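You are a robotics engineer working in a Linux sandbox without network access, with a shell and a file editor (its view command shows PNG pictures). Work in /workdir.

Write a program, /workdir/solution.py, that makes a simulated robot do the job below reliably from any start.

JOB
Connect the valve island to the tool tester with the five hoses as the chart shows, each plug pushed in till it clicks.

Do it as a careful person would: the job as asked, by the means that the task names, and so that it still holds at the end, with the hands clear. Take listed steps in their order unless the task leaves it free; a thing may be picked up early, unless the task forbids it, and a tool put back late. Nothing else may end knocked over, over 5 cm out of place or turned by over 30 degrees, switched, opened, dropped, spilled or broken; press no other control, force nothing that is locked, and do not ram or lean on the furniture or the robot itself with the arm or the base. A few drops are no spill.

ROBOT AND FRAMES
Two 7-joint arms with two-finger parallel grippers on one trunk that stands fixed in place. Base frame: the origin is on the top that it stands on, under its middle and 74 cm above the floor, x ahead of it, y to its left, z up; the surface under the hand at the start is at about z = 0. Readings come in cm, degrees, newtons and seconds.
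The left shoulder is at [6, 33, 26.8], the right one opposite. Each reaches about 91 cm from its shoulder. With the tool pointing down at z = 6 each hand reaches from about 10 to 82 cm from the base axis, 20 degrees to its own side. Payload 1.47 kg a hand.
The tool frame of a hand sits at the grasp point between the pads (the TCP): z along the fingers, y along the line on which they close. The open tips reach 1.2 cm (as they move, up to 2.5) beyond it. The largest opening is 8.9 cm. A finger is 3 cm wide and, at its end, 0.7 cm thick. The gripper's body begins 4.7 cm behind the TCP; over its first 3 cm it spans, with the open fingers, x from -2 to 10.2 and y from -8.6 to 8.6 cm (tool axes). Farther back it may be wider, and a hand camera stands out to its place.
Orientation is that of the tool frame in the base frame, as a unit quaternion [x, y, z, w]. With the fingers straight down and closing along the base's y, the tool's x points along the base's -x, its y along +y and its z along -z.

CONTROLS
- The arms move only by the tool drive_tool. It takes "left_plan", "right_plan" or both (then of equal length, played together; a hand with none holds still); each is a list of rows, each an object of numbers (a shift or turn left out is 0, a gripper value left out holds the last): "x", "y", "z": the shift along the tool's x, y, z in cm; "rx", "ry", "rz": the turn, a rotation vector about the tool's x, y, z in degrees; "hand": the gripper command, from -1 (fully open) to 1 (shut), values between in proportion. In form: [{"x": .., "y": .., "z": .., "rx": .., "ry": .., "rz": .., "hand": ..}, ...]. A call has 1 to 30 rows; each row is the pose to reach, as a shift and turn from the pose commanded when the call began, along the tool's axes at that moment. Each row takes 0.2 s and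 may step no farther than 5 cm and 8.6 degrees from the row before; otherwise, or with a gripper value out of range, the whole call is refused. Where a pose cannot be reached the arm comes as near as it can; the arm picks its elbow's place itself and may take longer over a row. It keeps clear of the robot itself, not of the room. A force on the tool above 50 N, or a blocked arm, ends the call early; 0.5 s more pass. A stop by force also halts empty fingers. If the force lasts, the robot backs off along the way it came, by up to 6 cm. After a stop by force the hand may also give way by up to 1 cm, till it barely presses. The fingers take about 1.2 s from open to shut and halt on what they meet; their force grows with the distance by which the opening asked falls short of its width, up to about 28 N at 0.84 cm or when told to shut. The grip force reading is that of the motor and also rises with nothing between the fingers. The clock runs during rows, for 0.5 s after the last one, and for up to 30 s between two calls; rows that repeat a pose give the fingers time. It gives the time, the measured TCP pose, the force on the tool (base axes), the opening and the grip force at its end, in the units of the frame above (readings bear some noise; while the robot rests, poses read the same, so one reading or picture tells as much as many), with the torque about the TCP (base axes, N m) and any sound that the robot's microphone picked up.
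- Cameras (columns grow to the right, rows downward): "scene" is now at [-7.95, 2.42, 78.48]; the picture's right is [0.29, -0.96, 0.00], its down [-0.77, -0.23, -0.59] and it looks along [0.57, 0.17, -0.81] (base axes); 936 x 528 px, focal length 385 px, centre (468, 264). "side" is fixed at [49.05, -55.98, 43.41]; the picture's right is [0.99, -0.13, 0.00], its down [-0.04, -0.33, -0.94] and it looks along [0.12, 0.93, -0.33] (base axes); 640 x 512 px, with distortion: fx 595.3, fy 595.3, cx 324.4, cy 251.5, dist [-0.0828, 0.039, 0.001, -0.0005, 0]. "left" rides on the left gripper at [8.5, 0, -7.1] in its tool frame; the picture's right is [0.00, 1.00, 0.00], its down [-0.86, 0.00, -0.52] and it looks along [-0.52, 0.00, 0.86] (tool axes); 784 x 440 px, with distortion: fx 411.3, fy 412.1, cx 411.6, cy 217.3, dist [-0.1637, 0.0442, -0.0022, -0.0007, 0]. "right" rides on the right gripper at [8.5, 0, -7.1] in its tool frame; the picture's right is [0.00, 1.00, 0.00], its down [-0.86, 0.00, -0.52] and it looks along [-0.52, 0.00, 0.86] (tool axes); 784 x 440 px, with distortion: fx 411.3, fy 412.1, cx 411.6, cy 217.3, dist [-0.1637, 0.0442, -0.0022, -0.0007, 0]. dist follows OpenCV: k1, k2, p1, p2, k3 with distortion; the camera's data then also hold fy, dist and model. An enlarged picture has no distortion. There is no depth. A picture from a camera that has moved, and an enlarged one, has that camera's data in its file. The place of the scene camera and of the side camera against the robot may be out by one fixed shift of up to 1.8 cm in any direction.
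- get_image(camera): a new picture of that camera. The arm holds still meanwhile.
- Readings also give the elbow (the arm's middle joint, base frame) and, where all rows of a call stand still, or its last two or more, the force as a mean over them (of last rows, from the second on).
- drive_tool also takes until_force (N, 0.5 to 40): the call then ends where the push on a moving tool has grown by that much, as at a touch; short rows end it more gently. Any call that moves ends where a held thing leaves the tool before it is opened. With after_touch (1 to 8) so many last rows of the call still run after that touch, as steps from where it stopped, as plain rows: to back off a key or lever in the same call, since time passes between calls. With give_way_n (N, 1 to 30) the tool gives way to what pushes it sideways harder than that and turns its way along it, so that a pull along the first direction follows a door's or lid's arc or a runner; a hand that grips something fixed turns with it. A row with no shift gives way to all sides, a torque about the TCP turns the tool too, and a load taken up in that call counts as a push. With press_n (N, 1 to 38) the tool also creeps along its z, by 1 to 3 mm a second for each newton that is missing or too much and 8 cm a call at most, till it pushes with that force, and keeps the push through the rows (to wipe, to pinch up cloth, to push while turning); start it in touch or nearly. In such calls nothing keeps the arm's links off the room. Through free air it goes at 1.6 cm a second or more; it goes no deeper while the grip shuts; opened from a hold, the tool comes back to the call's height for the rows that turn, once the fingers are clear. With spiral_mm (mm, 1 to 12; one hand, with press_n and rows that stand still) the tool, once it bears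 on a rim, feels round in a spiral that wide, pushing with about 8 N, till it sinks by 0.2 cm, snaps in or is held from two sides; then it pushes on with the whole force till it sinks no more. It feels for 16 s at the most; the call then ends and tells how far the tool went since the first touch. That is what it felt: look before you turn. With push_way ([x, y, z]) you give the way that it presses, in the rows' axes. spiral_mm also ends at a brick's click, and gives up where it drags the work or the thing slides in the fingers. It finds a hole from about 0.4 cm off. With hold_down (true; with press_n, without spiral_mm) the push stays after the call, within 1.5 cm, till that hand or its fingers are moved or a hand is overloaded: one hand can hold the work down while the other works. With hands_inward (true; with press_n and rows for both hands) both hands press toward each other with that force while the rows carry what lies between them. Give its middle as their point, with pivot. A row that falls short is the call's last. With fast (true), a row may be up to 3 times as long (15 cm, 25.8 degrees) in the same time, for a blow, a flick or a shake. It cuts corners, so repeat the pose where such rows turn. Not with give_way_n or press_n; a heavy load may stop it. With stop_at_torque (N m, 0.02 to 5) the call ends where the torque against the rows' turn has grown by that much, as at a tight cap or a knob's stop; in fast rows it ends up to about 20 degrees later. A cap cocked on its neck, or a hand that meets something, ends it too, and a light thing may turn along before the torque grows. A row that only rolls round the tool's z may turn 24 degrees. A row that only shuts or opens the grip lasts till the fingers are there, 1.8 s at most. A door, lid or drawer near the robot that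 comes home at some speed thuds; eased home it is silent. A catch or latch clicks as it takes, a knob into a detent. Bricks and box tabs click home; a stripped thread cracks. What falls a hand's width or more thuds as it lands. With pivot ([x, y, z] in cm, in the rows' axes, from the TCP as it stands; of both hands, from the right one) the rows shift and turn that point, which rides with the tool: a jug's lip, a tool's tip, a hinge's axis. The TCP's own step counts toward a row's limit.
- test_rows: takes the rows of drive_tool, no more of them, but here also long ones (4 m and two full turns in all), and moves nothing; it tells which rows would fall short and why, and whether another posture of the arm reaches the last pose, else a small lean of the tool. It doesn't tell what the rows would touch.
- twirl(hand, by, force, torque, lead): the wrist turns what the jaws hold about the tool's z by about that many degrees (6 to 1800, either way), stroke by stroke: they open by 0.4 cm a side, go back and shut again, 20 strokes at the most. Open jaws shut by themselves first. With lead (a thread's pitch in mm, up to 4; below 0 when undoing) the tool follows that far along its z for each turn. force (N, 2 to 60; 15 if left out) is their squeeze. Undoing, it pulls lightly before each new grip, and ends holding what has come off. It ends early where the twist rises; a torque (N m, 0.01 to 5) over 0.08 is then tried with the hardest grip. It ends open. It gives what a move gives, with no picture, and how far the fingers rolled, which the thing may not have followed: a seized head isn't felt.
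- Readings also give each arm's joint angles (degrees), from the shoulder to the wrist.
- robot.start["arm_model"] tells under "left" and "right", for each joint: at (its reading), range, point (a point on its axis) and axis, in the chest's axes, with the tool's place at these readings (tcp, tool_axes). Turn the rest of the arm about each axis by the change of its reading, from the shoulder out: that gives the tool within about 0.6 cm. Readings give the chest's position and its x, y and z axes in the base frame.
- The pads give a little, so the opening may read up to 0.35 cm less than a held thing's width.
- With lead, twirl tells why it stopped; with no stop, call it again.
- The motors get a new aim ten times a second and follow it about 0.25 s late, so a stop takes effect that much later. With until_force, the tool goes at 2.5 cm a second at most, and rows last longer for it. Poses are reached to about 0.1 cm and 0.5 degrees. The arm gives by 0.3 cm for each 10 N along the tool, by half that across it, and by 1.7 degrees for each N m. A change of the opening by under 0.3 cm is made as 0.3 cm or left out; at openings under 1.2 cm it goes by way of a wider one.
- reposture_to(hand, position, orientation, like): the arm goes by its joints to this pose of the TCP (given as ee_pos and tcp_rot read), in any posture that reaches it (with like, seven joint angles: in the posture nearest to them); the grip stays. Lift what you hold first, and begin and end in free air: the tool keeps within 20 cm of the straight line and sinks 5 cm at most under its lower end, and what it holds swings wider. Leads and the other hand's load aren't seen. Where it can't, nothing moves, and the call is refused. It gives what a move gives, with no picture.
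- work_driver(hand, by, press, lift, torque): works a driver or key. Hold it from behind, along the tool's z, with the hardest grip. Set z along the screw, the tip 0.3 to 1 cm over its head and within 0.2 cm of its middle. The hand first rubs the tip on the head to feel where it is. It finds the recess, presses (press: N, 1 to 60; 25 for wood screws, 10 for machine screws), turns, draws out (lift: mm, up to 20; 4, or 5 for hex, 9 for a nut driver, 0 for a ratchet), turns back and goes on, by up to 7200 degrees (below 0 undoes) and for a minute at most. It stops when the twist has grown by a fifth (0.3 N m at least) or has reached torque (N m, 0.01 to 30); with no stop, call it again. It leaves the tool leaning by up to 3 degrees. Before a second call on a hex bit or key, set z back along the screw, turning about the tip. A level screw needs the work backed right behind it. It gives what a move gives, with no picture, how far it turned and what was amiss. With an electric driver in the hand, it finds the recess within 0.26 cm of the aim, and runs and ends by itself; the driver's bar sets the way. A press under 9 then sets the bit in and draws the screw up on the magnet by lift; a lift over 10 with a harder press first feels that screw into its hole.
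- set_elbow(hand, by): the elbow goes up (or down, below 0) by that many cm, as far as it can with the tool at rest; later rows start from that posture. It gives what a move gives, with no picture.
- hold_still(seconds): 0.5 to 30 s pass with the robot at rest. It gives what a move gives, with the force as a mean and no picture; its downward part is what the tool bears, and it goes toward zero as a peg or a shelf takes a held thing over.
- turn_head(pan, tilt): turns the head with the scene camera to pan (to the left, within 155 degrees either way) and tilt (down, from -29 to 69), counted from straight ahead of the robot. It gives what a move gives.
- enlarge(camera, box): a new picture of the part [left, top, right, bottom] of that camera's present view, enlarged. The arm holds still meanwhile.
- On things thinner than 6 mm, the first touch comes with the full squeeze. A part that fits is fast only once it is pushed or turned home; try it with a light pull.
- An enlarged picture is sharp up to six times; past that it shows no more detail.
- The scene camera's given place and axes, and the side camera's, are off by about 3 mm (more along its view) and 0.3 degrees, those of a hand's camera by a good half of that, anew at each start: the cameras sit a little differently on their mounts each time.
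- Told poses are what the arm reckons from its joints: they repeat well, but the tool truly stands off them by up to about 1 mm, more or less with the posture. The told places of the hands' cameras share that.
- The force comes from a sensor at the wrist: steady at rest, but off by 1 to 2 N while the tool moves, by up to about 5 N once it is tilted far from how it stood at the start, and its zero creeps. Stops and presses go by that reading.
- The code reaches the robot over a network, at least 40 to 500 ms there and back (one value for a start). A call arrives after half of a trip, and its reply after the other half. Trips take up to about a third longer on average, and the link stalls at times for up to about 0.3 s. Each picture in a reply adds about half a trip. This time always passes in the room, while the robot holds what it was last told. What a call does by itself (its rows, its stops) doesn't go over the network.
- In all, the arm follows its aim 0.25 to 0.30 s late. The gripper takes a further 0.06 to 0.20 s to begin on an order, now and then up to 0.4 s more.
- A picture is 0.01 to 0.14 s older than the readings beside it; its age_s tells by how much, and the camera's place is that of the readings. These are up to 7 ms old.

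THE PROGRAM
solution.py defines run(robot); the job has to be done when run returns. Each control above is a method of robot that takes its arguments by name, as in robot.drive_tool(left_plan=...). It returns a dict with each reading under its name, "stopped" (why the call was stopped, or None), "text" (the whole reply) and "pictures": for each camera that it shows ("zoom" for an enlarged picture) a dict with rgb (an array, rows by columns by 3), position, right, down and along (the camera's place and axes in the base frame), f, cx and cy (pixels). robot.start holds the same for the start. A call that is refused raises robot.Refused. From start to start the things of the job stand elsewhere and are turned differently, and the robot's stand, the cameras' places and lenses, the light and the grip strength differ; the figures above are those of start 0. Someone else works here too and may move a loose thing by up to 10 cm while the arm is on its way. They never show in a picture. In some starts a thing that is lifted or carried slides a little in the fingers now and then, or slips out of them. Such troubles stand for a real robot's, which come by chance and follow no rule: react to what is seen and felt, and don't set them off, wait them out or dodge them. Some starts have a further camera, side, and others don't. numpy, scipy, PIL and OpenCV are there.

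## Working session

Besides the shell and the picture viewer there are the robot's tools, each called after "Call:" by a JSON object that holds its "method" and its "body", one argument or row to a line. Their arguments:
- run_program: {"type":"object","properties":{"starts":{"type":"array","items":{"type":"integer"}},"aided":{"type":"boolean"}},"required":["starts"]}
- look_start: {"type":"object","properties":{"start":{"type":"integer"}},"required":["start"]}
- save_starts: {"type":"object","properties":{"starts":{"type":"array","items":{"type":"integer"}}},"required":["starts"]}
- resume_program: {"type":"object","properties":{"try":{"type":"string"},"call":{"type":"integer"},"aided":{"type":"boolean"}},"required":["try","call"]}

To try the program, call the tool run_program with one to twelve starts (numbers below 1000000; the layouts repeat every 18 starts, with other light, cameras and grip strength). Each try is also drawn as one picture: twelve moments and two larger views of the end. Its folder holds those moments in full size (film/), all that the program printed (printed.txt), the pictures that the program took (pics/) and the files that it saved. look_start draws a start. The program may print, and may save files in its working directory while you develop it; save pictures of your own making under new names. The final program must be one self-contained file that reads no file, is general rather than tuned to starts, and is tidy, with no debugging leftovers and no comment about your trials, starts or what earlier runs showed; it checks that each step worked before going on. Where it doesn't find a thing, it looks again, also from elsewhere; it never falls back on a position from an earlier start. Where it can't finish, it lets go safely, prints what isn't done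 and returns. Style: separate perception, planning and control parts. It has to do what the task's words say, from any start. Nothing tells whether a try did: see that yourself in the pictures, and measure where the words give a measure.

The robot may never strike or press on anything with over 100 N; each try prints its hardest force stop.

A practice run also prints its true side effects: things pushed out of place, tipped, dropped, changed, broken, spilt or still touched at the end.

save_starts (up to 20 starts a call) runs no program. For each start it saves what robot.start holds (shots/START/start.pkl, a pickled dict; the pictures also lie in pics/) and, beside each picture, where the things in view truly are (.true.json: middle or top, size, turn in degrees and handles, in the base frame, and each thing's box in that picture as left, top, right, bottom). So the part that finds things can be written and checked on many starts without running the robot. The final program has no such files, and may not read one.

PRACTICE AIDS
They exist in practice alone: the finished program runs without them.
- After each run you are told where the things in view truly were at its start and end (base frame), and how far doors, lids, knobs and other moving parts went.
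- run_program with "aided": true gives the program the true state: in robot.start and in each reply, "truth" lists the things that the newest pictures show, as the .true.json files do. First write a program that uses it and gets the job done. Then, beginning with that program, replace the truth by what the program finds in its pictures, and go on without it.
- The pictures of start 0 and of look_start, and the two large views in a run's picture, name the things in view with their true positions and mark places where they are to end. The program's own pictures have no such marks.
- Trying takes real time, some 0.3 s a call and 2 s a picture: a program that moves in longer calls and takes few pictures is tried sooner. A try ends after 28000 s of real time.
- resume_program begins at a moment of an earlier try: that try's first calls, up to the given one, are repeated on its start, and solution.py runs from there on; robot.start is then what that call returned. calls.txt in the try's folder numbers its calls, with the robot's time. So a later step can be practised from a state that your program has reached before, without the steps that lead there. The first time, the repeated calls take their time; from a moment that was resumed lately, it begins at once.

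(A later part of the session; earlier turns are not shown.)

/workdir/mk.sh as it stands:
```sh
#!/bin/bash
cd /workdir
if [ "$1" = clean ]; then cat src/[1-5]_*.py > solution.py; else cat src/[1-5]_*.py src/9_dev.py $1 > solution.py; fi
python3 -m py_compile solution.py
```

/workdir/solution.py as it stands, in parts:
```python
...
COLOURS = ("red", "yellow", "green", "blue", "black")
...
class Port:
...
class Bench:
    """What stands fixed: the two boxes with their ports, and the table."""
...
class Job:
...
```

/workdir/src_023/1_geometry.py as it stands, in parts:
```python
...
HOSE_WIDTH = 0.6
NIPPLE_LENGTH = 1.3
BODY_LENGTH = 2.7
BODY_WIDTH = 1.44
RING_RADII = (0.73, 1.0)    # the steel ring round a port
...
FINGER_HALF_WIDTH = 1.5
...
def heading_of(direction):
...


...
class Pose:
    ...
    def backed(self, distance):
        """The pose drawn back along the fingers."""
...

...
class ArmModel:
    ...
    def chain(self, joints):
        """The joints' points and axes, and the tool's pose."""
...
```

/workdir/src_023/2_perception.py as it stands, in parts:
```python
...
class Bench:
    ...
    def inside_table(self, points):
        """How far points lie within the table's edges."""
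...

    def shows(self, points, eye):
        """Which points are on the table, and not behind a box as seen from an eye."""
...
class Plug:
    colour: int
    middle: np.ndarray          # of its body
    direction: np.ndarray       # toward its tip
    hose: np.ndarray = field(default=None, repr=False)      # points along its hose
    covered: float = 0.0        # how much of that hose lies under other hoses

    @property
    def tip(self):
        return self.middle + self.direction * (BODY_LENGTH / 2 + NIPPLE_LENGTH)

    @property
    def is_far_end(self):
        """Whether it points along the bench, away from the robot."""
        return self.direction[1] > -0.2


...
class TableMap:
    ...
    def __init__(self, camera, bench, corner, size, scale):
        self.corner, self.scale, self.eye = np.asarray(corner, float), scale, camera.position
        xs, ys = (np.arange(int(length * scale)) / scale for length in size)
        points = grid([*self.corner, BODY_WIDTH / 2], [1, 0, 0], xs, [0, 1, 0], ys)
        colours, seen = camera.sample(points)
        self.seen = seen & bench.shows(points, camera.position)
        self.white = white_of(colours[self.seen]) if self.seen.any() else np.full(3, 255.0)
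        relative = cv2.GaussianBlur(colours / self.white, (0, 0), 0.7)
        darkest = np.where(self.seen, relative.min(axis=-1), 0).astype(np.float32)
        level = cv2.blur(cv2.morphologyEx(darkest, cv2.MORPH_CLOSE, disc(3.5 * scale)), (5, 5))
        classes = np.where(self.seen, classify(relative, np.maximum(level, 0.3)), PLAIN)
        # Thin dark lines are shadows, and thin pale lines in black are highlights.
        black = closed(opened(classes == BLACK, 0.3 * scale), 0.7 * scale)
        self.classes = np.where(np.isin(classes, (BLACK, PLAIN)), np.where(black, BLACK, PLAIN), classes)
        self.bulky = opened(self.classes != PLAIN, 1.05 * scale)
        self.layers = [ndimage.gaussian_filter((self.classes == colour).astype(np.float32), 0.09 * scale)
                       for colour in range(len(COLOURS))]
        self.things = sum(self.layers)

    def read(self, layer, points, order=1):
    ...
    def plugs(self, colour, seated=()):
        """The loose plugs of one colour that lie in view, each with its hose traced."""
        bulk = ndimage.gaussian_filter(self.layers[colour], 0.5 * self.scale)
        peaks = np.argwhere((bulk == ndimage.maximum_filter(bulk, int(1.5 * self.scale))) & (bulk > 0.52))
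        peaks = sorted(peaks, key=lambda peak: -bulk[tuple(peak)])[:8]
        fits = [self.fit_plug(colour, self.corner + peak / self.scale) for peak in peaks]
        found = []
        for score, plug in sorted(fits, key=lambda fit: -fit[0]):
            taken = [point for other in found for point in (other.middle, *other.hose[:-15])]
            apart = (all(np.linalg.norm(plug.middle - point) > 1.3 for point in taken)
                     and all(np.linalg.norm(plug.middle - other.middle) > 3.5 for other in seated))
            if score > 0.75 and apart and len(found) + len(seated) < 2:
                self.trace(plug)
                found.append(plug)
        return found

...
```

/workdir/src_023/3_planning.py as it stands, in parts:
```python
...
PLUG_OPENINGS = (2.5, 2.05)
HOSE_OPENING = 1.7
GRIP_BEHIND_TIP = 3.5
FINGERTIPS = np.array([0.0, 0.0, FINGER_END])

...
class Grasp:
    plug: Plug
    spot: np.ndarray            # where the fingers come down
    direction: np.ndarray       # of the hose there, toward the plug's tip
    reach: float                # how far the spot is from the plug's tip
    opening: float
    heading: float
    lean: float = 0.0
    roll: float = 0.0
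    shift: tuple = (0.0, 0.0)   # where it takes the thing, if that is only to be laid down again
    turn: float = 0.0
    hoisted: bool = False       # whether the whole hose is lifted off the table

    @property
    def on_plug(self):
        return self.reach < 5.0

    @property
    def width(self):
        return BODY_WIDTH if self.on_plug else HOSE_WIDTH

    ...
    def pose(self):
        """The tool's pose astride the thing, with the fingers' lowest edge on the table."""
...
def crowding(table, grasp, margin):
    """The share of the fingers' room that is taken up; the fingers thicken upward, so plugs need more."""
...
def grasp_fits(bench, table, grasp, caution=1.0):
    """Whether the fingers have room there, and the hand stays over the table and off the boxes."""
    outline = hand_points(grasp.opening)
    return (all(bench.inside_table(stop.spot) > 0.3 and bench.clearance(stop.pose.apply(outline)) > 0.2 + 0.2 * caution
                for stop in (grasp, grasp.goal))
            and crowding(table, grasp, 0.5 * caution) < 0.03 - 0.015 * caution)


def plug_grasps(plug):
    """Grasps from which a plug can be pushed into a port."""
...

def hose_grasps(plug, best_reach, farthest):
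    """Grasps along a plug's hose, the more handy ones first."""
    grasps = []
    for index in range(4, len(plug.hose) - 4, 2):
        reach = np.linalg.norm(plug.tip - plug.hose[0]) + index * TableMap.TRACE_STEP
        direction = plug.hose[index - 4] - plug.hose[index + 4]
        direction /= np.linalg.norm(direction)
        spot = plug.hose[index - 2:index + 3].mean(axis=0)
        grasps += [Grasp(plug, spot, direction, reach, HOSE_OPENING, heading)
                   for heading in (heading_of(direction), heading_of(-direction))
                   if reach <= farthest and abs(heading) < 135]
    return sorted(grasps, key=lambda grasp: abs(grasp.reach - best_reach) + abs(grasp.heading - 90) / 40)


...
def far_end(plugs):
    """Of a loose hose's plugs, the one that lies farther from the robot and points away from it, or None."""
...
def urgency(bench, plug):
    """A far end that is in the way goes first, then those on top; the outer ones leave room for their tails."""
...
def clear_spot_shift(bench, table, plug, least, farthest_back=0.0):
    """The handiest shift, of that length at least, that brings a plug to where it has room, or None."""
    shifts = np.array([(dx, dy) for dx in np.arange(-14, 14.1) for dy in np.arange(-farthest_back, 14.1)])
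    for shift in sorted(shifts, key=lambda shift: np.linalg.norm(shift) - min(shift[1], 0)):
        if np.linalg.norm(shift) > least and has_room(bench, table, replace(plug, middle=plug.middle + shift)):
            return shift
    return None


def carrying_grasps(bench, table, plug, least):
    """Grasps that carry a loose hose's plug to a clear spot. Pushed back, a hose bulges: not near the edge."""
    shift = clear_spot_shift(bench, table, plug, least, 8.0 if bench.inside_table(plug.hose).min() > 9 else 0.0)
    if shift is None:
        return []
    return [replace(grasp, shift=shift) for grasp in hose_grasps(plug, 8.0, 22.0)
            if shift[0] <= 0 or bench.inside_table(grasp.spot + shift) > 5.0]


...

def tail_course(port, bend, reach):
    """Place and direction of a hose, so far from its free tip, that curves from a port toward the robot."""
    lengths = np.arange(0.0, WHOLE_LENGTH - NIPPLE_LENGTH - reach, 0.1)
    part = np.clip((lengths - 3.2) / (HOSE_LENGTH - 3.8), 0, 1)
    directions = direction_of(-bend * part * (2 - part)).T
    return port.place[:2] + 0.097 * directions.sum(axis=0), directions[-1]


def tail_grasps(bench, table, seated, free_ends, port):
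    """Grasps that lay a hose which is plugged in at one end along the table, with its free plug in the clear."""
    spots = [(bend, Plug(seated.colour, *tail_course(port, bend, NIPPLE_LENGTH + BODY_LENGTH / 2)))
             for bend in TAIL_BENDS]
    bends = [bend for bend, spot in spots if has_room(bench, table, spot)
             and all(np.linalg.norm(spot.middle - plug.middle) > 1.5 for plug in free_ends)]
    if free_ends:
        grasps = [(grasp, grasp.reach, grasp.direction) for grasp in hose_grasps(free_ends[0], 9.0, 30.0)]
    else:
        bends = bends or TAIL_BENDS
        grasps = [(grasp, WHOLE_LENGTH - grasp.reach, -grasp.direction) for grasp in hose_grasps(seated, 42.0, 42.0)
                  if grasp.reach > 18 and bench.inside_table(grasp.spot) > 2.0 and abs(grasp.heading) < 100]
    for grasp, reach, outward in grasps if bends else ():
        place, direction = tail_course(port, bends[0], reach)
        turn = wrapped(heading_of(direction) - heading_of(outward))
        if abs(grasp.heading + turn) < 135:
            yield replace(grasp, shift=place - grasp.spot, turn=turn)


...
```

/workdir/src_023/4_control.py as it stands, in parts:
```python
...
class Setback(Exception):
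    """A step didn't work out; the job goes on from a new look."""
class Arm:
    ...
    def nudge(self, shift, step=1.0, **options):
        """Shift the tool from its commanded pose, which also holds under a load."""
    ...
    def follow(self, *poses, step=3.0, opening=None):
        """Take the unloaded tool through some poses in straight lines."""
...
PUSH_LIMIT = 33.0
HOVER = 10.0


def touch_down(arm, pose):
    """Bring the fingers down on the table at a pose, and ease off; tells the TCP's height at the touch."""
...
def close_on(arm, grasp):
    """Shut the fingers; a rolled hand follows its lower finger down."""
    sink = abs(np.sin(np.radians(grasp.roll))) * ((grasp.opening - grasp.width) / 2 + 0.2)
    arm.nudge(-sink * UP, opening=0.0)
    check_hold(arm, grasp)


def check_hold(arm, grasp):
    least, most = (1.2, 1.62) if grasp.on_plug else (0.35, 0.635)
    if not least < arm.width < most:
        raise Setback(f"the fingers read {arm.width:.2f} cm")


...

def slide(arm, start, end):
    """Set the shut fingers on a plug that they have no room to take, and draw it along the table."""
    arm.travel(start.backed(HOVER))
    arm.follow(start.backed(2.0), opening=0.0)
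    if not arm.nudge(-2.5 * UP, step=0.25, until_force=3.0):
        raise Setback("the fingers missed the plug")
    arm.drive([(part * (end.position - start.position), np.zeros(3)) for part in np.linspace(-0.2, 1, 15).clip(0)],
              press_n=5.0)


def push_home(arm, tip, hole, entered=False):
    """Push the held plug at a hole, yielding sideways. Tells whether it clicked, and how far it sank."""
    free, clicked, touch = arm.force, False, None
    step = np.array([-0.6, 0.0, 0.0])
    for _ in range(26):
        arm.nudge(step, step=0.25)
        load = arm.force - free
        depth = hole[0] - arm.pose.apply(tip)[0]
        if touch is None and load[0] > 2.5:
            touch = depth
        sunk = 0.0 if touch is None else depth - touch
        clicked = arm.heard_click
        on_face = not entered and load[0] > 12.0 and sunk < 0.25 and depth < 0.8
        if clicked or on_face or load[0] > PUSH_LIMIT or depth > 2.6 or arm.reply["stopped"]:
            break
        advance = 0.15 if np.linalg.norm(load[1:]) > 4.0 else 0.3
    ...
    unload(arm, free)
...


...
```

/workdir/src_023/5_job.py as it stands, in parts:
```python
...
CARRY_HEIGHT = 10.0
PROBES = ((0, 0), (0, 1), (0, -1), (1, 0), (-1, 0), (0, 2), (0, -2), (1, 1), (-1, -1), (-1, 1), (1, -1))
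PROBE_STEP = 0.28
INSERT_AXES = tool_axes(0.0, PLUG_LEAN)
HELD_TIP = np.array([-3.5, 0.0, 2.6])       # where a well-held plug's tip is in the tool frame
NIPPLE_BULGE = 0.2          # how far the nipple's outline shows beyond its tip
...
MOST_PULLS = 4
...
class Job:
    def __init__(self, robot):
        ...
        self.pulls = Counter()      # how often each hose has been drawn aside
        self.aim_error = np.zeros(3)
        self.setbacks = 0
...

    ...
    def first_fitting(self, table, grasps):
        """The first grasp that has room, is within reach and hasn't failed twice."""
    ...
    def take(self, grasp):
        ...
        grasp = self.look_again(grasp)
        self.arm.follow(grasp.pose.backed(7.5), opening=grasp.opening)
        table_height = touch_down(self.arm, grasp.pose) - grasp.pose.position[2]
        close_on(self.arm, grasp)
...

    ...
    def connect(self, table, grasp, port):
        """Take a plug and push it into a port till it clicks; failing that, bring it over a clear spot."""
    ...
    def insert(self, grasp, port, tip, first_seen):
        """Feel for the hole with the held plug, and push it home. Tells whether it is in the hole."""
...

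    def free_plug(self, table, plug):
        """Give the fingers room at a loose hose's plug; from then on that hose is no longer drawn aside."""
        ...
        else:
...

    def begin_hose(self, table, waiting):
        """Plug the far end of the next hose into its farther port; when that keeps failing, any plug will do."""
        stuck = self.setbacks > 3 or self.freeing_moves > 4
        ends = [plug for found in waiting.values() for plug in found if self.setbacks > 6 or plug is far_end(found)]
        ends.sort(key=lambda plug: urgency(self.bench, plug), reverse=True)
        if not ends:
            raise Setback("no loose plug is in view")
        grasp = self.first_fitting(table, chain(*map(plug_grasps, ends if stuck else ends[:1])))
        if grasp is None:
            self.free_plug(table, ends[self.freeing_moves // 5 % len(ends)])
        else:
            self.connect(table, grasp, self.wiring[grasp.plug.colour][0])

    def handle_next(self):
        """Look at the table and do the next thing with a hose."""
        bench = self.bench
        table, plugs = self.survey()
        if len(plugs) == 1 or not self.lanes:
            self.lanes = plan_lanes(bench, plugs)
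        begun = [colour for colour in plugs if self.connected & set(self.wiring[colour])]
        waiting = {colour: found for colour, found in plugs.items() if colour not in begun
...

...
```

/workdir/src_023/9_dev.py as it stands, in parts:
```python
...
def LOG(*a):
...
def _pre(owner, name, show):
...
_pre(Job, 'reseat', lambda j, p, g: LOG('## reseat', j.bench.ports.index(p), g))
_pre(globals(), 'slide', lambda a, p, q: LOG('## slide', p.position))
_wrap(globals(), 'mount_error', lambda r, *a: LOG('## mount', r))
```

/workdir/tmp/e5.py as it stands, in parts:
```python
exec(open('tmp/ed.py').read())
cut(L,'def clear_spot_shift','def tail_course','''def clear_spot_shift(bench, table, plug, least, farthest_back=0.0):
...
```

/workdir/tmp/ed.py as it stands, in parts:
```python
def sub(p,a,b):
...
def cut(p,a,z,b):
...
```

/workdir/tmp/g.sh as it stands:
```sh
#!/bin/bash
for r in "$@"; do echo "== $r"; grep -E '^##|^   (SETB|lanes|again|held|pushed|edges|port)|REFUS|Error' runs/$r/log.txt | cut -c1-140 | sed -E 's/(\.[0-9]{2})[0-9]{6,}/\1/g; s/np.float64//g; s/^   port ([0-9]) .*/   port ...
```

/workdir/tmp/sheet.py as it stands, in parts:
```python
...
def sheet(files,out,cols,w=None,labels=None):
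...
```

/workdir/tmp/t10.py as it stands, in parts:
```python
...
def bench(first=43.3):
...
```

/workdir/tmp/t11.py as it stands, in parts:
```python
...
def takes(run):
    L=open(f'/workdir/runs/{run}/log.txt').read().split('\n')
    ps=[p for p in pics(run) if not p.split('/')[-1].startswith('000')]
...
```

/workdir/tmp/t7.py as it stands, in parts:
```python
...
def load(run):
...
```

```bash
cd /workdir && cat tmp/ed.py && python3 - <<'E'
exec(open('tmp/ed.py').read())
sub(G,"NIPPLE_LENGTH = 1.3\n","NIPPLE_LENGTH = 1.3\nNIPPLE_WIDTH = 0.7\n")
# perception: no plugs beyond the table's edge
sub(P,"        self.seen = seen & bench.shows(points, camera.position)\n","        self.seen = seen & bench.shows(points, camera.position)\n        self.on_table = bench.inside_table(points) > 0.3\n")
sub(P,"""        peaks = np.argwhere((bulk == ndimage.maximum_filter(bulk, int(1.5 * self.scale))) & (bulk > 0.52))
        peaks = sorted(peaks, key=lambda peak: -bulk[tuple(peak)])[:8]
""","""        peaks = (bulk == ndimage.maximum_filter(bulk, int(1.5 * self.scale))) & (bulk > 0.52) & self.on_table
        peaks = sorted(np.argwhere(peaks), key=lambda peak: -bulk[tuple(peak)])[:8]
""")
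# planning
sub(L,"HOSE_OPENING = 1.7\n","HOSE_OPENING = 1.7\nNIPPLE_OPENING = 1.3\n")
sub(L,"""    spot: np.ndarray            # where the fingers come down
""","""    spot: np.ndarray            # where the fingers shut
""")
sub(L,"""    reach: float                # how far the spot is from the plug's tip
""","""    reach: float                # how far the spot is behind the plug's tip
""")
sub(L,"""    roll: float = 0.0
    shift""","""    roll: float = 0.0
    lead_in: float = 0.0        # how far ahead of the spot the fingers come down, to slide in from there
    shift""")
sub(L,"return BODY_WIDTH if self.on_plug else HOSE_WIDTH","return NIPPLE_WIDTH if self.reach < 0 else BODY_WIDTH if self.on_plug else HOSE_WIDTH")
sub(L,"""    @property
    def goal(self):""","""    @property
    def entry(self):
        return replace(self, spot=self.spot + self.lead_in * self.direction)

    @property
    def goal(self):""")
sub(L,"""                for stop in (grasp, grasp.goal))
            and crowding(table, grasp, 0.5""","""                for stop in (grasp.entry, grasp.goal))
            and crowding(table, grasp.entry, 0.5""")
sub(L,'''def hose_grasps(plug, best''','''def nipple_grasps(plug):
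    """Grasps on a plug's nipple; sliding in from beyond its tip, the fingers push a close neighbour back."""
    reach = NIPPLE_LENGTH - FINGER_HALF_WIDTH - 0.1
    return [Grasp(plug, plug.tip - reach * plug.direction, plug.direction, reach, NIPPLE_OPENING,
                  heading_of(-plug.direction), lead_in=lead_in) for lead_in in (2.0, 3.2)]


def hose_grasps(plug, best''')
sub(L,"key=lambda shift: np.linalg.norm(shift) - min(shift[1], 0)","key=lambda shift: np.hypot(1.5 * shift[0], shift[1]) - min(shift[1], 0)")
cut(L,"def carrying_grasps","def tail_course",'''def freeing_grasps(bench, table, plug, least):
    """Grasps that bring a loose hose's plug to a clear spot. Pushed back, a hose bulges: not near the edge."""
    room_to_bulge = bench.inside_table(plug.hose).min() > 9
    for grasps, farthest_back in ((nipple_grasps(plug), 0.0), (hose_grasps(plug, 8.0, 22.0), 8.0 * room_to_bulge)):
        shift = clear_spot_shift(bench, table, plug, least, farthest_back)
        for grasp in () if shift is None else grasps:
            if shift[0] <= 0 or bench.inside_table(grasp.spot + shift) > 5.0:
                yield replace(grasp, shift=shift)


''')
sub(L,"""        grasps = [(grasp, grasp.reach, grasp.direction) for grasp in hose_grasps(free_ends[0], 9.0, 30.0)]
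""","""        grasps = [(grasp, grasp.reach, grasp.direction)
                  for grasp in hose_grasps(free_ends[0], 9.0, 30.0) + nipple_grasps(free_ends[0])]
""")
# control
sub(C,"HOVER = 10.0\n","HOVER = 10.0\nHELD_WIDTHS = {BODY_WIDTH: (1.2, 1.62), NIPPLE_WIDTH: (0.45, 0.9), HOSE_WIDTH: (0.35, 0.635)}\n")
sub(C,"least, most = (1.2, 1.62) if grasp.on_plug else (0.35, 0.635)","least, most = HELD_WIDTHS[grasp.width]")
sub(C,'''    """Shut the fingers; a rolled hand follows its lower finger down."""
''','''    """Slide the fingers in and shut them; a rolled hand follows its lower finger down."""
    if grasp.lead_in:
        arm.nudge(np.r_[-grasp.lead_in * grasp.direction, 0.15], step=0.4)
''')
cut(C,"def slide(arm","def push_home","")
# job
sub(J,"""        self.arm.follow(grasp.pose.backed(7.5), opening=grasp.opening)
        table_height = touch_down(self.arm, grasp.pose) -""","""        self.arm.follow(grasp.entry.pose.backed(7.5), opening=grasp.opening)
        table_height = touch_down(self.arm, grasp.entry.pose) -""")
cut(J,"    def free_plug","    def handle_next",'''    def begin_hose(self, table, waiting):
        """Plug the next hose's far end into its farther port, or first give the fingers room at that plug."""
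        ends = [plug for found in waiting.values() for plug in found if self.setbacks > 6 or plug is far_end(found)]
        ends.sort(key=lambda plug: urgency(self.bench, plug), reverse=True)
        ways = [chain(plug_grasps(plug), freeing_grasps(self.bench, table, plug, 1.0 + self.freeing_moves % 4))
                for plug in ends]
        if ends and (self.setbacks > 3 or self.freeing_moves > 4):
            # That order keeps failing: any plug will do.
            turn = self.freeing_moves // 5 % len(ends)
            ways = [*map(plug_grasps, ends), *ways[turn:], *ways[:turn]]
        grasp = self.first_fitting(table, chain(*ways))
        if grasp is None:
            raise Setback("no loose plug can be taken")
        if not any(grasp.shift):
            return self.connect(table, grasp, self.wiring[grasp.plug.colour][0])
        self.pulls[grasp.plug.colour] = MOST_PULLS
        self.freeing_moves += 1
        self.shift(grasp)

''')
sub(J,"PROBES = ((0, 0), (0, 1), (0, -1), (1, 0), (-1, 0), (0, 2), (0, -2), (1, 1), (-1, -1), (-1, 1), (1, -1))","PROBES = ((0, 0), (0, -1), (0, 1), (1, 0), (-1, 0), (0, -2), (0, 2), (1, 1), (-1, -1), (-1, 1), (1, -1))")
sub(J,"PROBE_STEP = 0.28\n","PROBE_STEP = 0.28\nFIRST_AIM = np.array([-0.1, 0.0, -0.08])    # a little low: a pushed plug rides up\n")
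sub(J,"self.aim_error = np.zeros(3)","self.aim_error = FIRST_AIM")
sub(D,"_pre(globals(), 'slide', lambda a, p, q: LOG('## slide', p.position))\n","")
E
./mk.sh && python3 tmp/names.py; grep -n '## slide' -A1 runs/023_start{2,10,15,7,17}/log.txt | cut -c1-80; grep -n -B8 -m1 '## slide' runs/023_start17/log.txt | cut -c1-150; sed -n 280,290p runs/023_start17/calls.txt
```

```text
def sub(p,a,b):
    s=open(p).read(); assert s.count(a)==1,(p,a,s.count(a)); open(p,'w').write(s.replace(a,b))
def cut(p,a,z,b):
    s=open(p).read(); i=s.index(a); j=s.index(z,i) if z else len(s); open(p,'w').write(s[:i]+b+s[j:])
G,P,L,C,J,D=['/workdir/src/'+n for n in ('1_geometry.py','2_perception.py','3_planning.py','4_control.py','5_job.py','9_dev.py')]
undefined set()
unused []
runs/023_start2/log.txt:597:## slide [18.6  35.48  3.94]
runs/023_start2/log.txt-598-418 546.2 travel<slide<g p [18.64 35.5  13.95] h-95 
--
runs/023_start10/log.txt:582:## slide [17.8  38.7   3.94]
runs/023_start10/log.txt-583-429 638.4 travel<slide<g p [17.76 38.76 13.92] h-85
--
runs/023_start15/log.txt:258:## slide [28.29 39.24  3.94]
runs/023_start15/log.txt-259-194 261.0 travel<slide<g p [28.26 39.19 13.87] h-96
--
runs/023_start15/log.txt:459:## slide [17.28 39.07  3.94]
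runs/023_start15/log.txt-460-329 437.6 travel<slide<g p [17.26 39.11 13.92] h-95
--
runs/023_start7/log.txt:313:## slide [23.3  46.07  3.94]
runs/023_start7/log.txt-314-227 308.3 travel<slide<g p [23.28 46.03 13.94] h-93 
--
runs/023_start7/log.txt:325:## slide [23.37 46.28  3.94]
runs/023_start7/log.txt-326-234 321.8 travel<slide<g p [23.33 46.26 13.89] h-94 
--
runs/023_start17/log.txt:402:## slide [18.79 38.68  3.94]
runs/023_start17/log.txt-403-289 386.1 travel<slide<g p [18.77 38.65 13.88] h-94
394-285 380.0 nudge<grip<connect p [ 9.08 57.66  6.29] h-0 F [-0.4   0.12 -0.69] w 2.32 q 
395-   aim [-0.19 -0.01 -0.06]
396-286 381.3 follow<rise<survey p [ 9.15 57.66 14.05] h-0 F [ 0.35 -0.21 -0.5 ] w 2.32 q [84, 55, -96, 127, 50, 74, -83]
397-287 382.9 travel<survey<handle_next p [22.69 46.32 41.6 ] h-0 F [ 0.   -0.28  0.  ] w 2.32 q [100, 44, -120, 95, 47, 101, -58]
398-288 get_image look<survey<handle_next<advance
399-   plugs yellow [([17.15, 39.74], 90, 94, 0.0)]
400-   plugs green [([9.48, 69.0], 93, 103, 1.6), ([11.0, 23.75], -88, 103, 1.2)]
401-   plugs blue [([18.83, 39.18], 86, 93, 0.0)]
402:## slide [18.79 38.68  3.94]
280 376.0 s drive_tool
281 376.9 s drive_tool
282 377.8 s drive_tool
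283 378.7 s drive_tool
284 380.0 s drive_tool
285 381.3 s drive_tool
286 382.9 s reposture_to
287 383.0 s get_image
288 386.1 s reposture_to
289 387.4 s drive_tool
290 390.2 s drive_tool
```

```bash
cd /workdir && cat tmp/x2.py; ls tmp/*.py; ls shots | tr '\n' ' '; grep -E 'fine|mount|edges|lanes' runs/023_start17/log.txt runs/023_start10/log.txt | cut -c1-160
```

```text
class _Done(Exception): pass
def _bh(self, table, loose):
    far = sorted([p for p in loose if p.is_far_end], key=lambda p: p.middle[0])
    LOG('## staged', [(COLOURS[p.colour], p.middle.round(1).tolist()) for p in far])
    self.slide(far[1], 6 * far[1].direction)
    self.slide(far[-1], np.array([3.0, 0]))
    self.slide(far[0], np.array([-3.0, 0]) if far[0].middle[0] > 13 else -4 * far[0].direction)
    t, pl = self.survey()
    far = sorted([p for v in pl.values() for p in v if p.is_far_end], key=lambda p: p.middle[0])
    LOG('## slid', [(COLOURS[p.colour], p.middle.round(1).tolist()) for p in far])
    raise _Done()
Job.begin_hose = _bh
tmp/base.py
tmp/c1.py
tmp/e1.py
tmp/e2.py
tmp/e3.py
tmp/e4.py
tmp/e5.py
tmp/e6.py
tmp/ed.py
tmp/k2.py
tmp/kin.py
tmp/lay.py
tmp/lib.py
tmp/names.py
tmp/old_perception.py
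tmp/pv.py
tmp/sheet.py
tmp/sv.py
tmp/t1.py
tmp/t10.py
tmp/t11.py
tmp/t12.py
tmp/t13.py
tmp/t14.py
tmp/t2.py
tmp/t3.py
tmp/t4.py
tmp/t5.py
tmp/t6.py
tmp/t7.py
tmp/t8.py
tmp/t9.py
tmp/t_map.py
tmp/ut.py
tmp/x1.py
tmp/x2.py
0 1 10 11 12 13 14 15 16 17 2 3 4 5 6 7 8 9 runs/023_start17/log.txt:## mount [ 0.03  0.07 -0.26]
runs/023_start17/log.txt:   fine [ 6.65 66.27  4.17  6.6  80.75  4.17]
runs/023_start17/log.txt:   fine [ 6.77 43.35  4.33  6.83 57.69  4.33]
runs/023_start17/log.txt:   edges (np.float64(35.22818157362348), np.float64(91.75181670989458))
runs/023_start17/log.txt:   lanes {'green': 10.3, 'yellow': 14.7, 'blue': 19.0, 'black': 23.4, 'red': 27.7}
runs/023_start17/log.txt:   lanes {'green': 15.8}
runs/023_start17/log.txt:   lanes {'green': 15.8}
runs/023_start17/log.txt:   lanes {'green': 15.8}
runs/023_start10/log.txt:## mount [ 0.1   0.21 -0.43]
runs/023_start10/log.txt:   fine [ 6.82 66.31  4.41  6.89 80.61  4.41]
runs/023_start10/log.txt:   fine [ 6.82 43.28  4.39  6.88 57.62  4.39]
runs/023_start10/log.txt:   edges (np.float64(35.08721698531548), np.float64(91.8148521865643))
runs/023_start10/log.txt:   lanes {'green': 10.4, 'blue': 14.7, 'black': 19.0, 'yellow': 23.3, 'red': 27.6}
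runs/023_start10/log.txt:   lanes {'green': 15.9}
runs/023_start10/log.txt:   lanes {'green': 15.9}
runs/023_start10/log.txt:   lanes {'green': 15.9}
```

```bash
cd /workdir && cat > tmp/res.py <<'E'
# res.py RUN CALL [steps]: writes tmp/x3.py, which rebuilds the job's state at that call, and builds
import re,sys,pickle,subprocess,numpy as np
run,call=sys.argv[1],int(sys.argv[2]);steps=int(sys.argv[3]) if len(sys.argv)>3 else 90
s=open(f'/workdir/runs/{run}/log.txt').read();s=s[:re.search(rf'\n{call+1} ',s).start()]
num=lambda t:[float(v) for v in re.findall(r'-?\d+\.?\d*(?:e-?\d+)?',t.replace('float64',''))]
fine=sorted([num(x) for x in re.findall(r'   fine \[(.*)\]',s)],key=lambda r:r[1])
conn=[int(b[0]) for b in s.split('\n   port ')[1:] if 'pushed True' in b]
st=pickle.load(open(f'/workdir/shots/{int(run.split("start")[1])%18}/start.pkl','rb'))
lanes=re.findall(r'   lanes (.*)',s)[-1]
open('/workdir/tmp/x3.py','w').write(f'''
MOST_STEPS={steps}
_ji=Job.__init__
def _resume(self,robot):
    robot.start={{'arm_model':{st['arm_model']!r},**robot.start,'pictures':{{'scene':{{'position':{list(map(float,st['pictures']['scene']['position']))}}},'left':None,'right':None}}}}
    _ji(self,robot)
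    self.arm.mount_error=np.array({num(re.search(r'## mount (.*)',s)[1])})
    self.bench=Bench([[Port(p) for p in np.linspace(r[:3],r[3:],5)] for r in {fine}])
    self.bench.front,self.bench.end={num(re.search(r'   edges (.*)',s)[1])}
    P=self.bench.ports
    self.wiring={{COLOURS.index(c):[P[i] for i in v] for c,v in dict(blue=[6,0],green=[5,1],red=[8,2],yellow=[9,3],black=[7,4]).items()}}
    self.connected={{P[i] for i in {conn}}};self.seated=set(self.connected)
    self.lanes={{COLOURS.index(c):v for c,v in {lanes}.items()}}
    self.aim_error=np.array({num((re.findall(r'   aim (.*)',s) or ['-0.1 0 -0.08'])[-1])})
Job.__init__=_resume
''')
subprocess.run(['/workdir/mk.sh','tmp/x3.py'])
E
python3 tmp/res.py 023_start17 286 3; tail -9 solution.py | cut -c1-200
```

```text
    self.arm.mount_error=np.array([0.03, 0.07, -0.26])
    self.bench=Bench([[Port(p) for p in np.linspace(r[:3],r[3:],5)] for r in [[6.77, 43.35, 4.33, 6.83, 57.69, 4.33], [6.65, 66.27, 4.17, 6.6, 80.75, 4.17]]])
    self.bench.front,self.bench.end=[35.22818157362348, 91.75181670989458]
    P=self.bench.ports
    self.wiring={COLOURS.index(c):[P[i] for i in v] for c,v in dict(blue=[6,0],green=[5,1],red=[8,2],yellow=[9,3],black=[7,4]).items()}
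    self.connected={P[i] for i in [8, 2, 7, 4]};self.seated=set(self.connected)
    self.lanes={COLOURS.index(c):v for c,v in {'green': 10.3, 'yellow': 14.7, 'blue': 19.0, 'black': 23.4, 'red': 27.7}.items()}
    self.aim_error=np.array([-0.19, -0.01, -0.06])
Job.__init__=_resume
```

Call:
{"method": "resume_program", "body": {
  "try": "023_start17",
  "call": 286
}}

```text
start 17: the program ran to its end; ended at 484 s after 81 calls; force stops 0; side effects: none; picture: runs/024_start17/film.png
truly, at the start (base frame, cm): blue hose middle [47.4, 25.3, 0.6]; blue hose plug middle [35.0, 6.1, 0.7], turned 141.0 degrees; blue hose plug middle [57.1, 45.9, 0.8], turned 134.0 degrees; green hose middle [52.9, 38.0, 0.4]; green hose plug middle [38.8, 20.1, 0.7], turned -39.0 degrees; green hose plug middle [67.2, 55.8, 0.7], turned -37.0 degrees; red hose middle [59.1, 19.6, 0.4]; red hose plug middle [42.8, 3.5, 0.7], turned 134.0 degrees; red hose plug middle [75.5, 35.4, 0.7], turned 134.0 degrees; yellow hose middle [49.5, 28.4, 0.4]; yellow hose plug middle [33.4, 12.2, 0.7], turned -42.0 degrees; yellow hose plug middle [65.8, 44.3, 0.7], turned -43.0 degrees; black hose middle [62.8, 27.8, 0.4]; black hose plug middle [46.6, 11.6, 0.7], turned -45.0 degrees; black hose plug middle [79.2, 43.7, 0.7], turned 135.0 degrees; air line chart middle [34.2, 57.8, 16.8], turned 29.0 degrees
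truly, at the end (base frame, cm): blue hose middle [52.5, 26.7, 3.0]; blue hose plug middle [36.2, 25.0, 4.1], turned 56.0 degrees; blue hose plug middle [55.0, 43.8, 4.1], turned 59.0 degrees; green hose middle [40.0, 25.7, 0.4]; green hose plug middle [24.4, 9.0, 0.7], turned -44.0 degrees; green hose plug middle [55.8, 42.2, 0.7], turned 138.0 degrees; red hose middle [58.2, 32.9, 2.2]; red hose plug middle [41.3, 30.2, 4.2], turned -133.0 degrees; red hose plug middle [60.1, 49.0, 4.2], turned 22.0 degrees; yellow hose middle [24.6, -0.5, 0.5]; yellow hose plug middle [10.2, -18.3, 0.8], turned -88.0 degrees; yellow hose plug middle [40.3, 15.9, 0.8], turned -21.0 degrees; black hose middle [61.1, 33.3, 2.1]; black hose plug middle [46.7, 34.9, 4.1], turned -124.0 degrees; black hose plug middle [57.5, 46.4, 4.2], turned 21.0 degrees; air line chart middle [34.2, 57.8, 16.8], turned 29.0 degrees
Not done (it took too many steps). Hoses not connected at both ends: green, yellow.
```

```bash
cd /workdir && head -36 runs/024_start17/log.txt | cut -c1-190; python3 - <<'E'
import sys,glob
sys.path.insert(0,'/workdir/tmp');from sheet import sheet
fs=sorted(glob.glob('/workdir/runs/024_start17/pics/*left.png'))
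print(len(fs),[f[-12:] for f in fs[-8:]])
sheet(fs[-6:],'/workdir/tmp/s.jpg',3,640)
E
```

```text
1 383.6 travel<survey<handle_next p [22.7  46.36 41.54] h0 F [ 0.   -0.28  0.  ] w 2.32 q [100, 44, -120, 95, 47, 101, -58]
2 get_image look<survey<handle_next<advance
   plugs blue [([18.73, 39.17], 86, 93, 0.0)]
   plugs green [([9.5, 69.08], 93, 103, 1.6), ([10.96, 23.75], -89, 103, 1.6)]
   plugs yellow [([17.26, 39.75], 89, 94, 0.0)]
## shift [ 4. -0.] 0.0
## take blue [18.94 42.11] r-0.3 h-94  
3 387.1 travel<look_again<g p [18.94 42.08 12.48] h-94 F [ 0.   -0.14 -0.3 ] w 2.32 q [115, 38, -96, 135, 46, 59, -149]
4 get_image look<look_again<g<take
   plugs blue [([18.77, 39.35], 86, 7, 0.0)]
   again [0.04 0.18] dh 0.0
5 388.7 follow<take<g p [19.11 44.34 10.04] h-94 F [-0.21 -0.21  0.3 ] w 1.32 q [106, 37, -88, 134, 47, 55, -152]
6 390.0 follow<touch_down<take p [19.1  44.36  4.04] h-94 F [ 0.21 -0.35 -0.1 ] w 1.32 q [96, 39, -74, 135, 56, 47, -157]
7 392.4 nudge<touch_down<take p [19.17 44.23  2.55] h-94 F [-0.28 -0.28  0.6 ] w 1.32 q  stopped in row 9 (left hand): the force on the tool changed by as much as was asked; the commanded po
8 393.3 nudge<touch_down<take p [19.16 44.23  2.64] h-94 F [ 0.   -0.28  0.1 ] w 1.32 q 
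9 395.2 nudge<close_on<take p [19.   42.32  2.82] h-94 F [-0.07 -0.21  0.3 ] w 1.32 q 
10 396.7 nudge<close_on<take p [19.01 42.3   2.83] h-94 F [ 0.12 -0.06 -0.03] w 0.69 q 
11 398.2 follow<shift<g p [22.92 42.25  7.42] h-94 F [ 0.28 -0.28 -0.3 ] w 0.69 q [100, 39, -77, 129, 50, 52, -148]
12 400.6 nudge<lay_down<shift p [22.98 42.26  3.  ] h-94 F [-0.21 -0.07 -0.3 ] w 0.69 q 
13 401.7 nudge<grip<lay_down p [22.97 42.28  3.04] h-94 F [ 0.05 -0.23 -0.27] w 1.27 q 
14 402.9 nudge<lay_down<shift p [22.97 42.26  4.21] h-94 F [-0.14 -0.42 -0.2 ] w 1.27 q 
15 404.4 nudge<grip<lay_down p [22.97 42.27  4.21] h-94 F [-0.1  -0.4  -0.28] w 4.2 q 
16 405.9 follow<rise<survey p [23.02 42.24 14.12] h-94 F [ 0.21 -0.35  0.1 ] w 2.39 q [108, 36, -90, 127, 42, 60, -144]
17 408.4 travel<survey<handle_next p [22.67 46.34 41.55] h0 F [ 0.28 -0.28 -0.2 ] w 2.39 q [100, 44, -120, 95, 47, 101, -58]
18 get_image look<survey<handle_next<advance
   plugs blue [([22.73, 39.18], 86, 93, 0.0)]
   plugs green [([9.5, 69.1], 93, 103, 1.2), ([10.96, 23.75], -89, 103, 1.2)]
   plugs yellow [([17.26, 39.48], 87, 94, 0.0)]
   port 6 [ 6.64 69.89  4.17]
## take blue [22.67 38.33] r3.5 h-94  
19 411.5 travel<look_again<g p [22.51 36.65 12.53] h-94 F [-0.42 -0.71  0.2 ] w 2.39 q [125, 28, -91, 135, 29, 47, -125]
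20 get_image look<look_again<g<take
   plugs blue [([22.78, 39.57], 86, 17, 0.0)]
   again [0.05 0.39] dh 0.0
21 412.8 follow<take<g p [22.72 37.4  10.19] h-94 F [ 0.21 -0.21  0.2 ] w 2.39 q [118, 27, -84, 136, 30, 43, -125]
22 414.1 follow<touch_down<take p [22.64 38.27  4.24] h-94 F [ 0.   -0.14  0.3 ] w 2.39 q [102, 30, -66, 136, 37, 34, -131]
6 ['329_left.png', '331_left.png', '346_left.png', '348_left.png', '380_left.png', '382_left.png']
```

View /workdir/tmp/s.jpg

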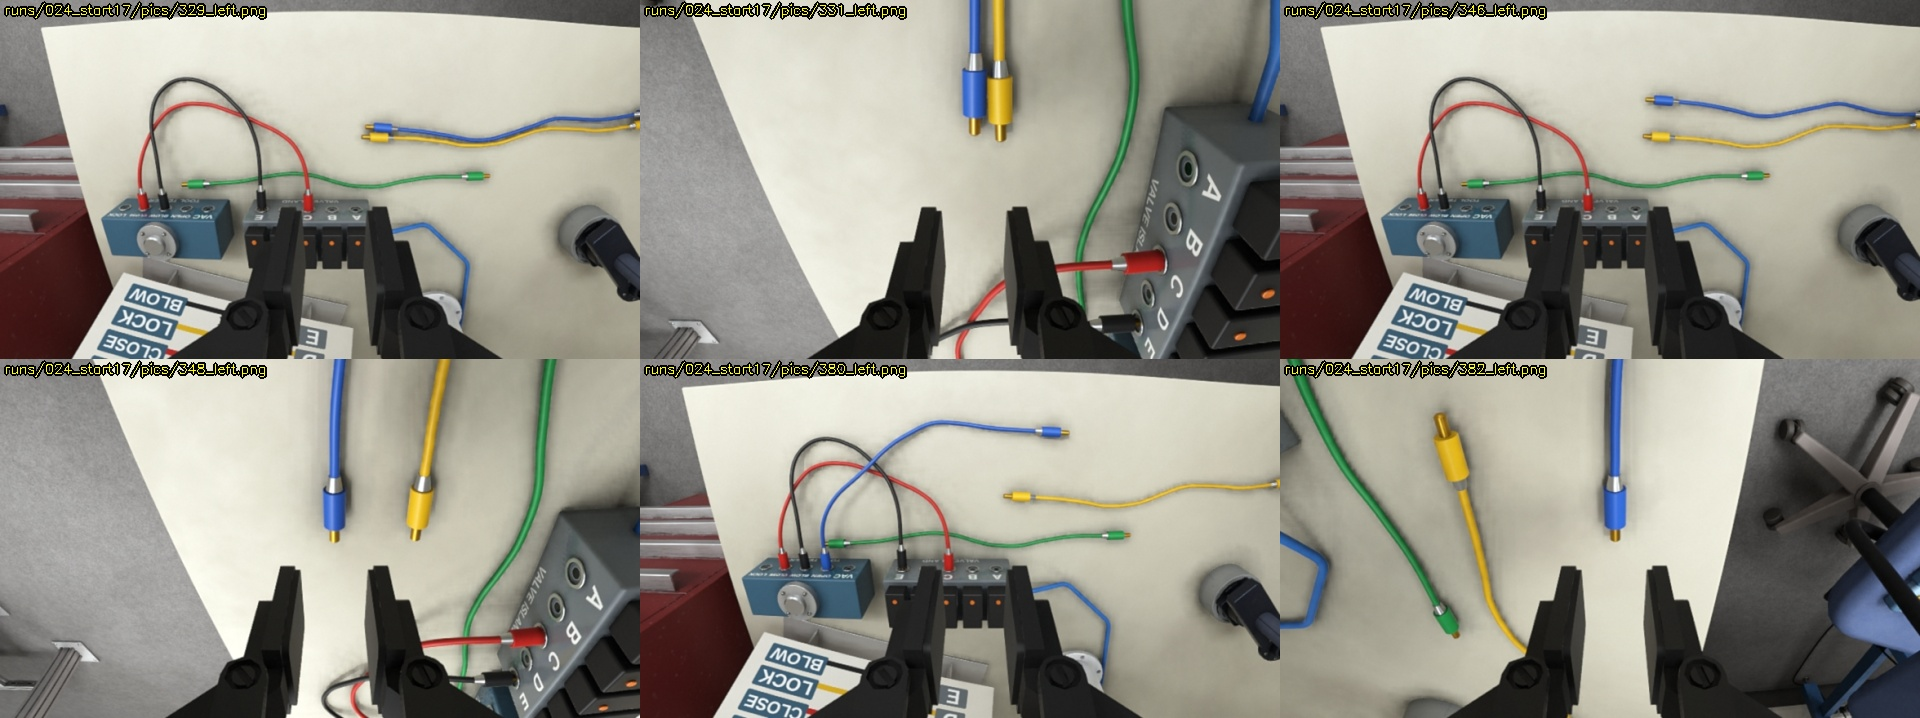

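```bash
cd /workdir && tmp/g.sh 023_start17 023_start8 | cut -c1-150 | sed 's/ ht .* pu / pu /' | uniq -c | cut -c5-; grep -A34 'take black.*r3.5 h[89]' runs/023_start17/log.txt | tail -22 | cut -c1-170
```

```text
  1 == 023_start17
  1  
  1  ## mount [0.03 0.07 -0.26]
  1     edges ((35.22), (91.75))
  1     lanes {'green': 10.3, 'yellow': 14.7, 'blue': 19.0, 'black': 23.4, 'red': 27.7}
  1  ## take red [27.7 42.5] r12.2 h98  ag [-0.09 -0.19] dh -0.2
  1  ## take blue [19.31 38.66] r12.2 h105 HOIST ag [-0.15 -0.22] dh 0.2
  1  68 REFUSED reposture_to travel<glide<draw_aside it found no way there; nothing moved
  1  ## take black [24.49 51.01] r12.3 h97  ag [-0.04 -0.18] dh 0.2
  1  ## take yellow [14.73 51.98] r22.7 h78  ag [-0.19 -0.16] dh -0.1
  1  ## take green [13.3 41.55] r2.7 h-85 roll-8  ag [-0.06 0.06] dh 0.0
  1 port8 ## take red [28.97 38.67] r3.5 h-87  ag [-0.05 0.32] dh 0.0 pu True 0.99 [-1.48 -0.04 0.02]
  1 port2 ## take red [29.93 44.62] r3.5 h95  ag [0.02 -0.21] dh 0.0 pu True 1.07 [-1.49 -0.01 -0.1]
  1  ## shift [4. 0.] 0.0
  1  ## take black [21.6 33.55] r8.2 h89  ag [-0.02 -0.18] dh 0.4
  1 port7 ## take black [25.53 38.2] r3.5 h-90  ag [-0.01 0.26] dh -1.0 pu True 1.08 [-1.16 0. 0.09]
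  1 port4 ## take black [28.85 40.7] r3.5 h92  ag [-0.03 -0.28] dh 1.0 pu True 1.17 [-1.46 0.02 -0.12]
  1  ## slide [18.79 38.68 3.94]
  1  ## shift [4. 0.] 0.0
  1  ## take blue [19.43 35.8] r10.7 h86  ag [-0.08 -0.18] dh -0.6
  1 port6 ## take blue [24.04 42.95] r3.5 h-98  ag [0.06 0.28] dh 0.0 pu True 1.01 [-1.24 0.01 0.08]
  1 port0 ## take blue [28.51 37.08] r3.5 h91  ag [-0.11 -0.29] dh 0.0 pu True 1.15 [-1.41 -0.06 -0.09]
  1 port9 ## take yellow [17.11 38.89] r3.5 h-91  ag [-0.03 0.38] dh -1.0 pu True 1.04 [-1.2 -0.06 -0.]
  1 port3 ## take yellow [24.06 46.74] r3.5 h81  ag [-0.04 -0.26] dh 1.0 pu True 1.21 [-1.4 0.05 -0.19]
  1     lanes {'green': 15.8}
  1  ## take green [10.57 32.54] r11.5 h98  ag [-0.21 -0.22] dh 0.8
  1     lanes {'green': 15.8}
  1 port5 ## take green [15.28 40.49] r3.5 h-88  ag [-0.01 0.46] dh -1.0 pu True 1.12 [-1.24 0.03 0.1]
  1     lanes {'green': 15.8}
  1 port1 ## take green [24.77 32.79] r3.5 h82  ag [-0.08 -0.26] dh 0.0 pu True 1.17 [-1.35 -0.01 -0.2]
  1  ## gaps [0.05, 0.1, 0.0, 0.1, -0.05]
  1  ## gaps [0.2, 0.2, 0.2, 0.2, 0.25]
  1 
  1 == 023_start8
  1  
  1  ## mount [0.31 0.05 -0.14]
  1     edges ((35.00), (91.86))
  1     lanes {'green': 10.3, 'yellow': 14.6, 'blue': 18.9, 'red': 23.2, 'black': 27.5}
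  1  ## take red [25.41 42.77] r13.1 h111 HOIST ag [-0.06 -0.23] dh -0.3
  1  ## take yellow [16.03 49.52] r16.2 h99  ag [-0.17 -0.19] dh -0.1
  1  ## take blue [20.32 49.71] r13.0 h100  ag [-0.12 -0.22] dh 0.1
  1  ## take black [30.28 50.77] r13.0 h99  ag [-0.04 -0.23] dh -0.5
  1  ## take green [8.88 39.19] r2.7 h-93 roll-28  ag [-0.14 -0.01] dh 0.0
  1  ## shift [4. -0.] 0.0
  1  ## take black [24.81 33.56] r8.2 h88  ag [-0.11 -0.22] dh 1.1
  1 port7 ## take black [28.67 38.44] r3.5 h-91  ag [-0.14 0.18] dh -2.0 pu True 0.99 [-1.48 0.02 0.]
  1 port4 ## take black [29.45 41.04] r3.5 h94  ag [-0.01 -0.25] dh 0.0 pu True 1.08 [-1.38 -0. -0.01]
  1  ## shift [4. 0.] 0.0
  1  ## take red [20.55 24.87] r17.0 h83  ag [-0.21 -0.17] dh -1.6
  1 port8 ## take red [25.05 38.41] r3.5 h-89  ag [-0.08 0.02] dh 0.0 pu True 1.19 [-1.34 0.01 -0.22]
  1 port2 ## take red [27.01 43.56] r3.5 h88  ag [-0.02 -0.13] dh 0.0 pu True 1.16 [-1.43 -0.02 -0.01]
  1 port6 ## take blue [21.49 38.22] r3.5 h-101  ag [-0.03 0.16] dh 0.0 pu True 0.99 [-1.34 -0.01 0.03]
  1 port0 ## take blue [25.91 36.54] r3.5 h85  ag [-0.11 -0.24] dh 0.0 pu True 1.01 [-1.31 0.01 -0.06]
  1 port9 ## take yellow [15.39 38.63] r3.5 h-91  ag [0.01 0.12] dh 0.0 pu True 1.05 [-1.32 0.02 -0.]
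  1 port3 ## take yellow [25.02 46.71] r3.5 h84  ag [-0.02 -0.07] dh 0.0 pu True 1.15 [-1.27 0.01 -0.07]
  1     lanes {'green': 15.8}
  1  ## take green [10.46 35.18] r13.9 h98  ag [-0.18 -0.21] dh -0.5
  1     lanes {'green': 15.8}
  1 port5 ## take green [15.45 38.23] r3.5 h-92  ag [0.03 0.27] dh 0.0 pu True 0.96 [-1.32 -0.04 0.]
  1     lanes {'green': 15.8}
  1 port1 ## take green [25.08 33.28] r3.5 h82  ag [-0.11 -0.22] dh 0.0 pu True 1.02 [-1.39 0.02 0.05]
  1  ## gaps [0.15, 0.15, 0.15, 0.15, 0.05]
  1  ## gaps [0.1, 0.15, 0.05, 0.1, 0.05]
  1 
267 359.1 follow<connect<g p [28.85 40.63 10.08] h93 F [ 0.14 -0.14 -0.8 ] w 1.4 q [93, 58, -84, 113, 66, 79, 32]
268 362.2 travel<connect<g p [14.61 57.69 10.02] h0 F [-0.21 -0.64 -0.4 ] w 1.44 q [78, 58, -86, 120, 54, 73, -78]
   tip [-3.46 -0.    2.56]
269 enlarge zoom<see_tip<g<insert
   held tip -3.62000000000004
270 363.9 follow<insert<connect p [11.76 57.64  6.32] h-0 F [ 0.21 -0.64 -0.6 ] w 1.44 q [78, 59, -83, 126, 58, 68, -83]
271 364.8 follow<insert<connect p [11.26 57.72  6.46] h-0 F [-0.07 -0.49 -0.6 ] w 1.44 q [78, 58, -83, 126, 58, 68, -83]
272 366.1 nudge<push_home<g p [10.66 57.72  6.43] h-0 F [ 0.28 -0.42 -0.6 ] w 1.44 q 
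273 367.2 nudge<push_home<g p [10.34 57.76  6.39] h-0 F [ 0.21 -0.49 -0.6 ] w 1.4 q 
274 368.3 nudge<push_home<g p [10.15 57.71  6.4 ] h-0 F [ 3.46 -0.07 -1.9 ] w 1.4 q 
275 369.4 nudge<push_home<g p [ 9.97 57.67  6.3 ] h-0 F [ 4.67 -1.41 -3.2 ] w 1.4 q 
276 370.5 nudge<push_home<g p [ 9.86 57.66  6.31] h-1 F [ 7.14 -1.06 -1.9 ] w 1.4 q 
277 371.6 nudge<push_home<g p [ 9.57 57.63  6.29] h-1 F [ 7.85  0.21 -0.2 ] w 1.4 q 
278 372.7 nudge<push_home<g p [ 9.48 57.63  6.34] h-1 F [11.38  0.64 -0.7 ] w 1.4 q 
279 373.8 nudge<push_home<g p [ 9.4  57.63  6.35] h-1 F [14.85 -0.14  0.7 ] w 1.4 q 
280 374.9 nudge<push_home<g p [ 8.97 57.64  6.31] h-1 F [12.66 -1.2   1.  ] w 1.4 q  heard: snap
281 376.0 nudge<unload<push_home p [ 8.99 57.67  6.28] h-0 F [ 2.12 -1.84  1.5 ] w 1.4 q 
282 376.9 nudge<unload<push_home p [ 8.99 57.67  6.28] h-0 F [ 0.85 -0.42 -0.1 ] w 1.4 q 
283 377.8 nudge<holds_fast<push_home p [ 9.04 57.68  6.25] h-0 F [-5.8  -0.85  0.7 ] w 1.4 q 
284 378.7 nudge<holds_fast<push_home p [ 9.03 57.66  6.27] h-0 F [-1.63  1.2  -2.5 ] w 1.4 q 
   pushed True 1.17 [-1.46  0.02 -0.12]
285 380.0 nudge<grip<connect p [ 9.08 57.66  6.29] h-0 F [-0.4   0.12 -0.69] w 2.32 q 
```

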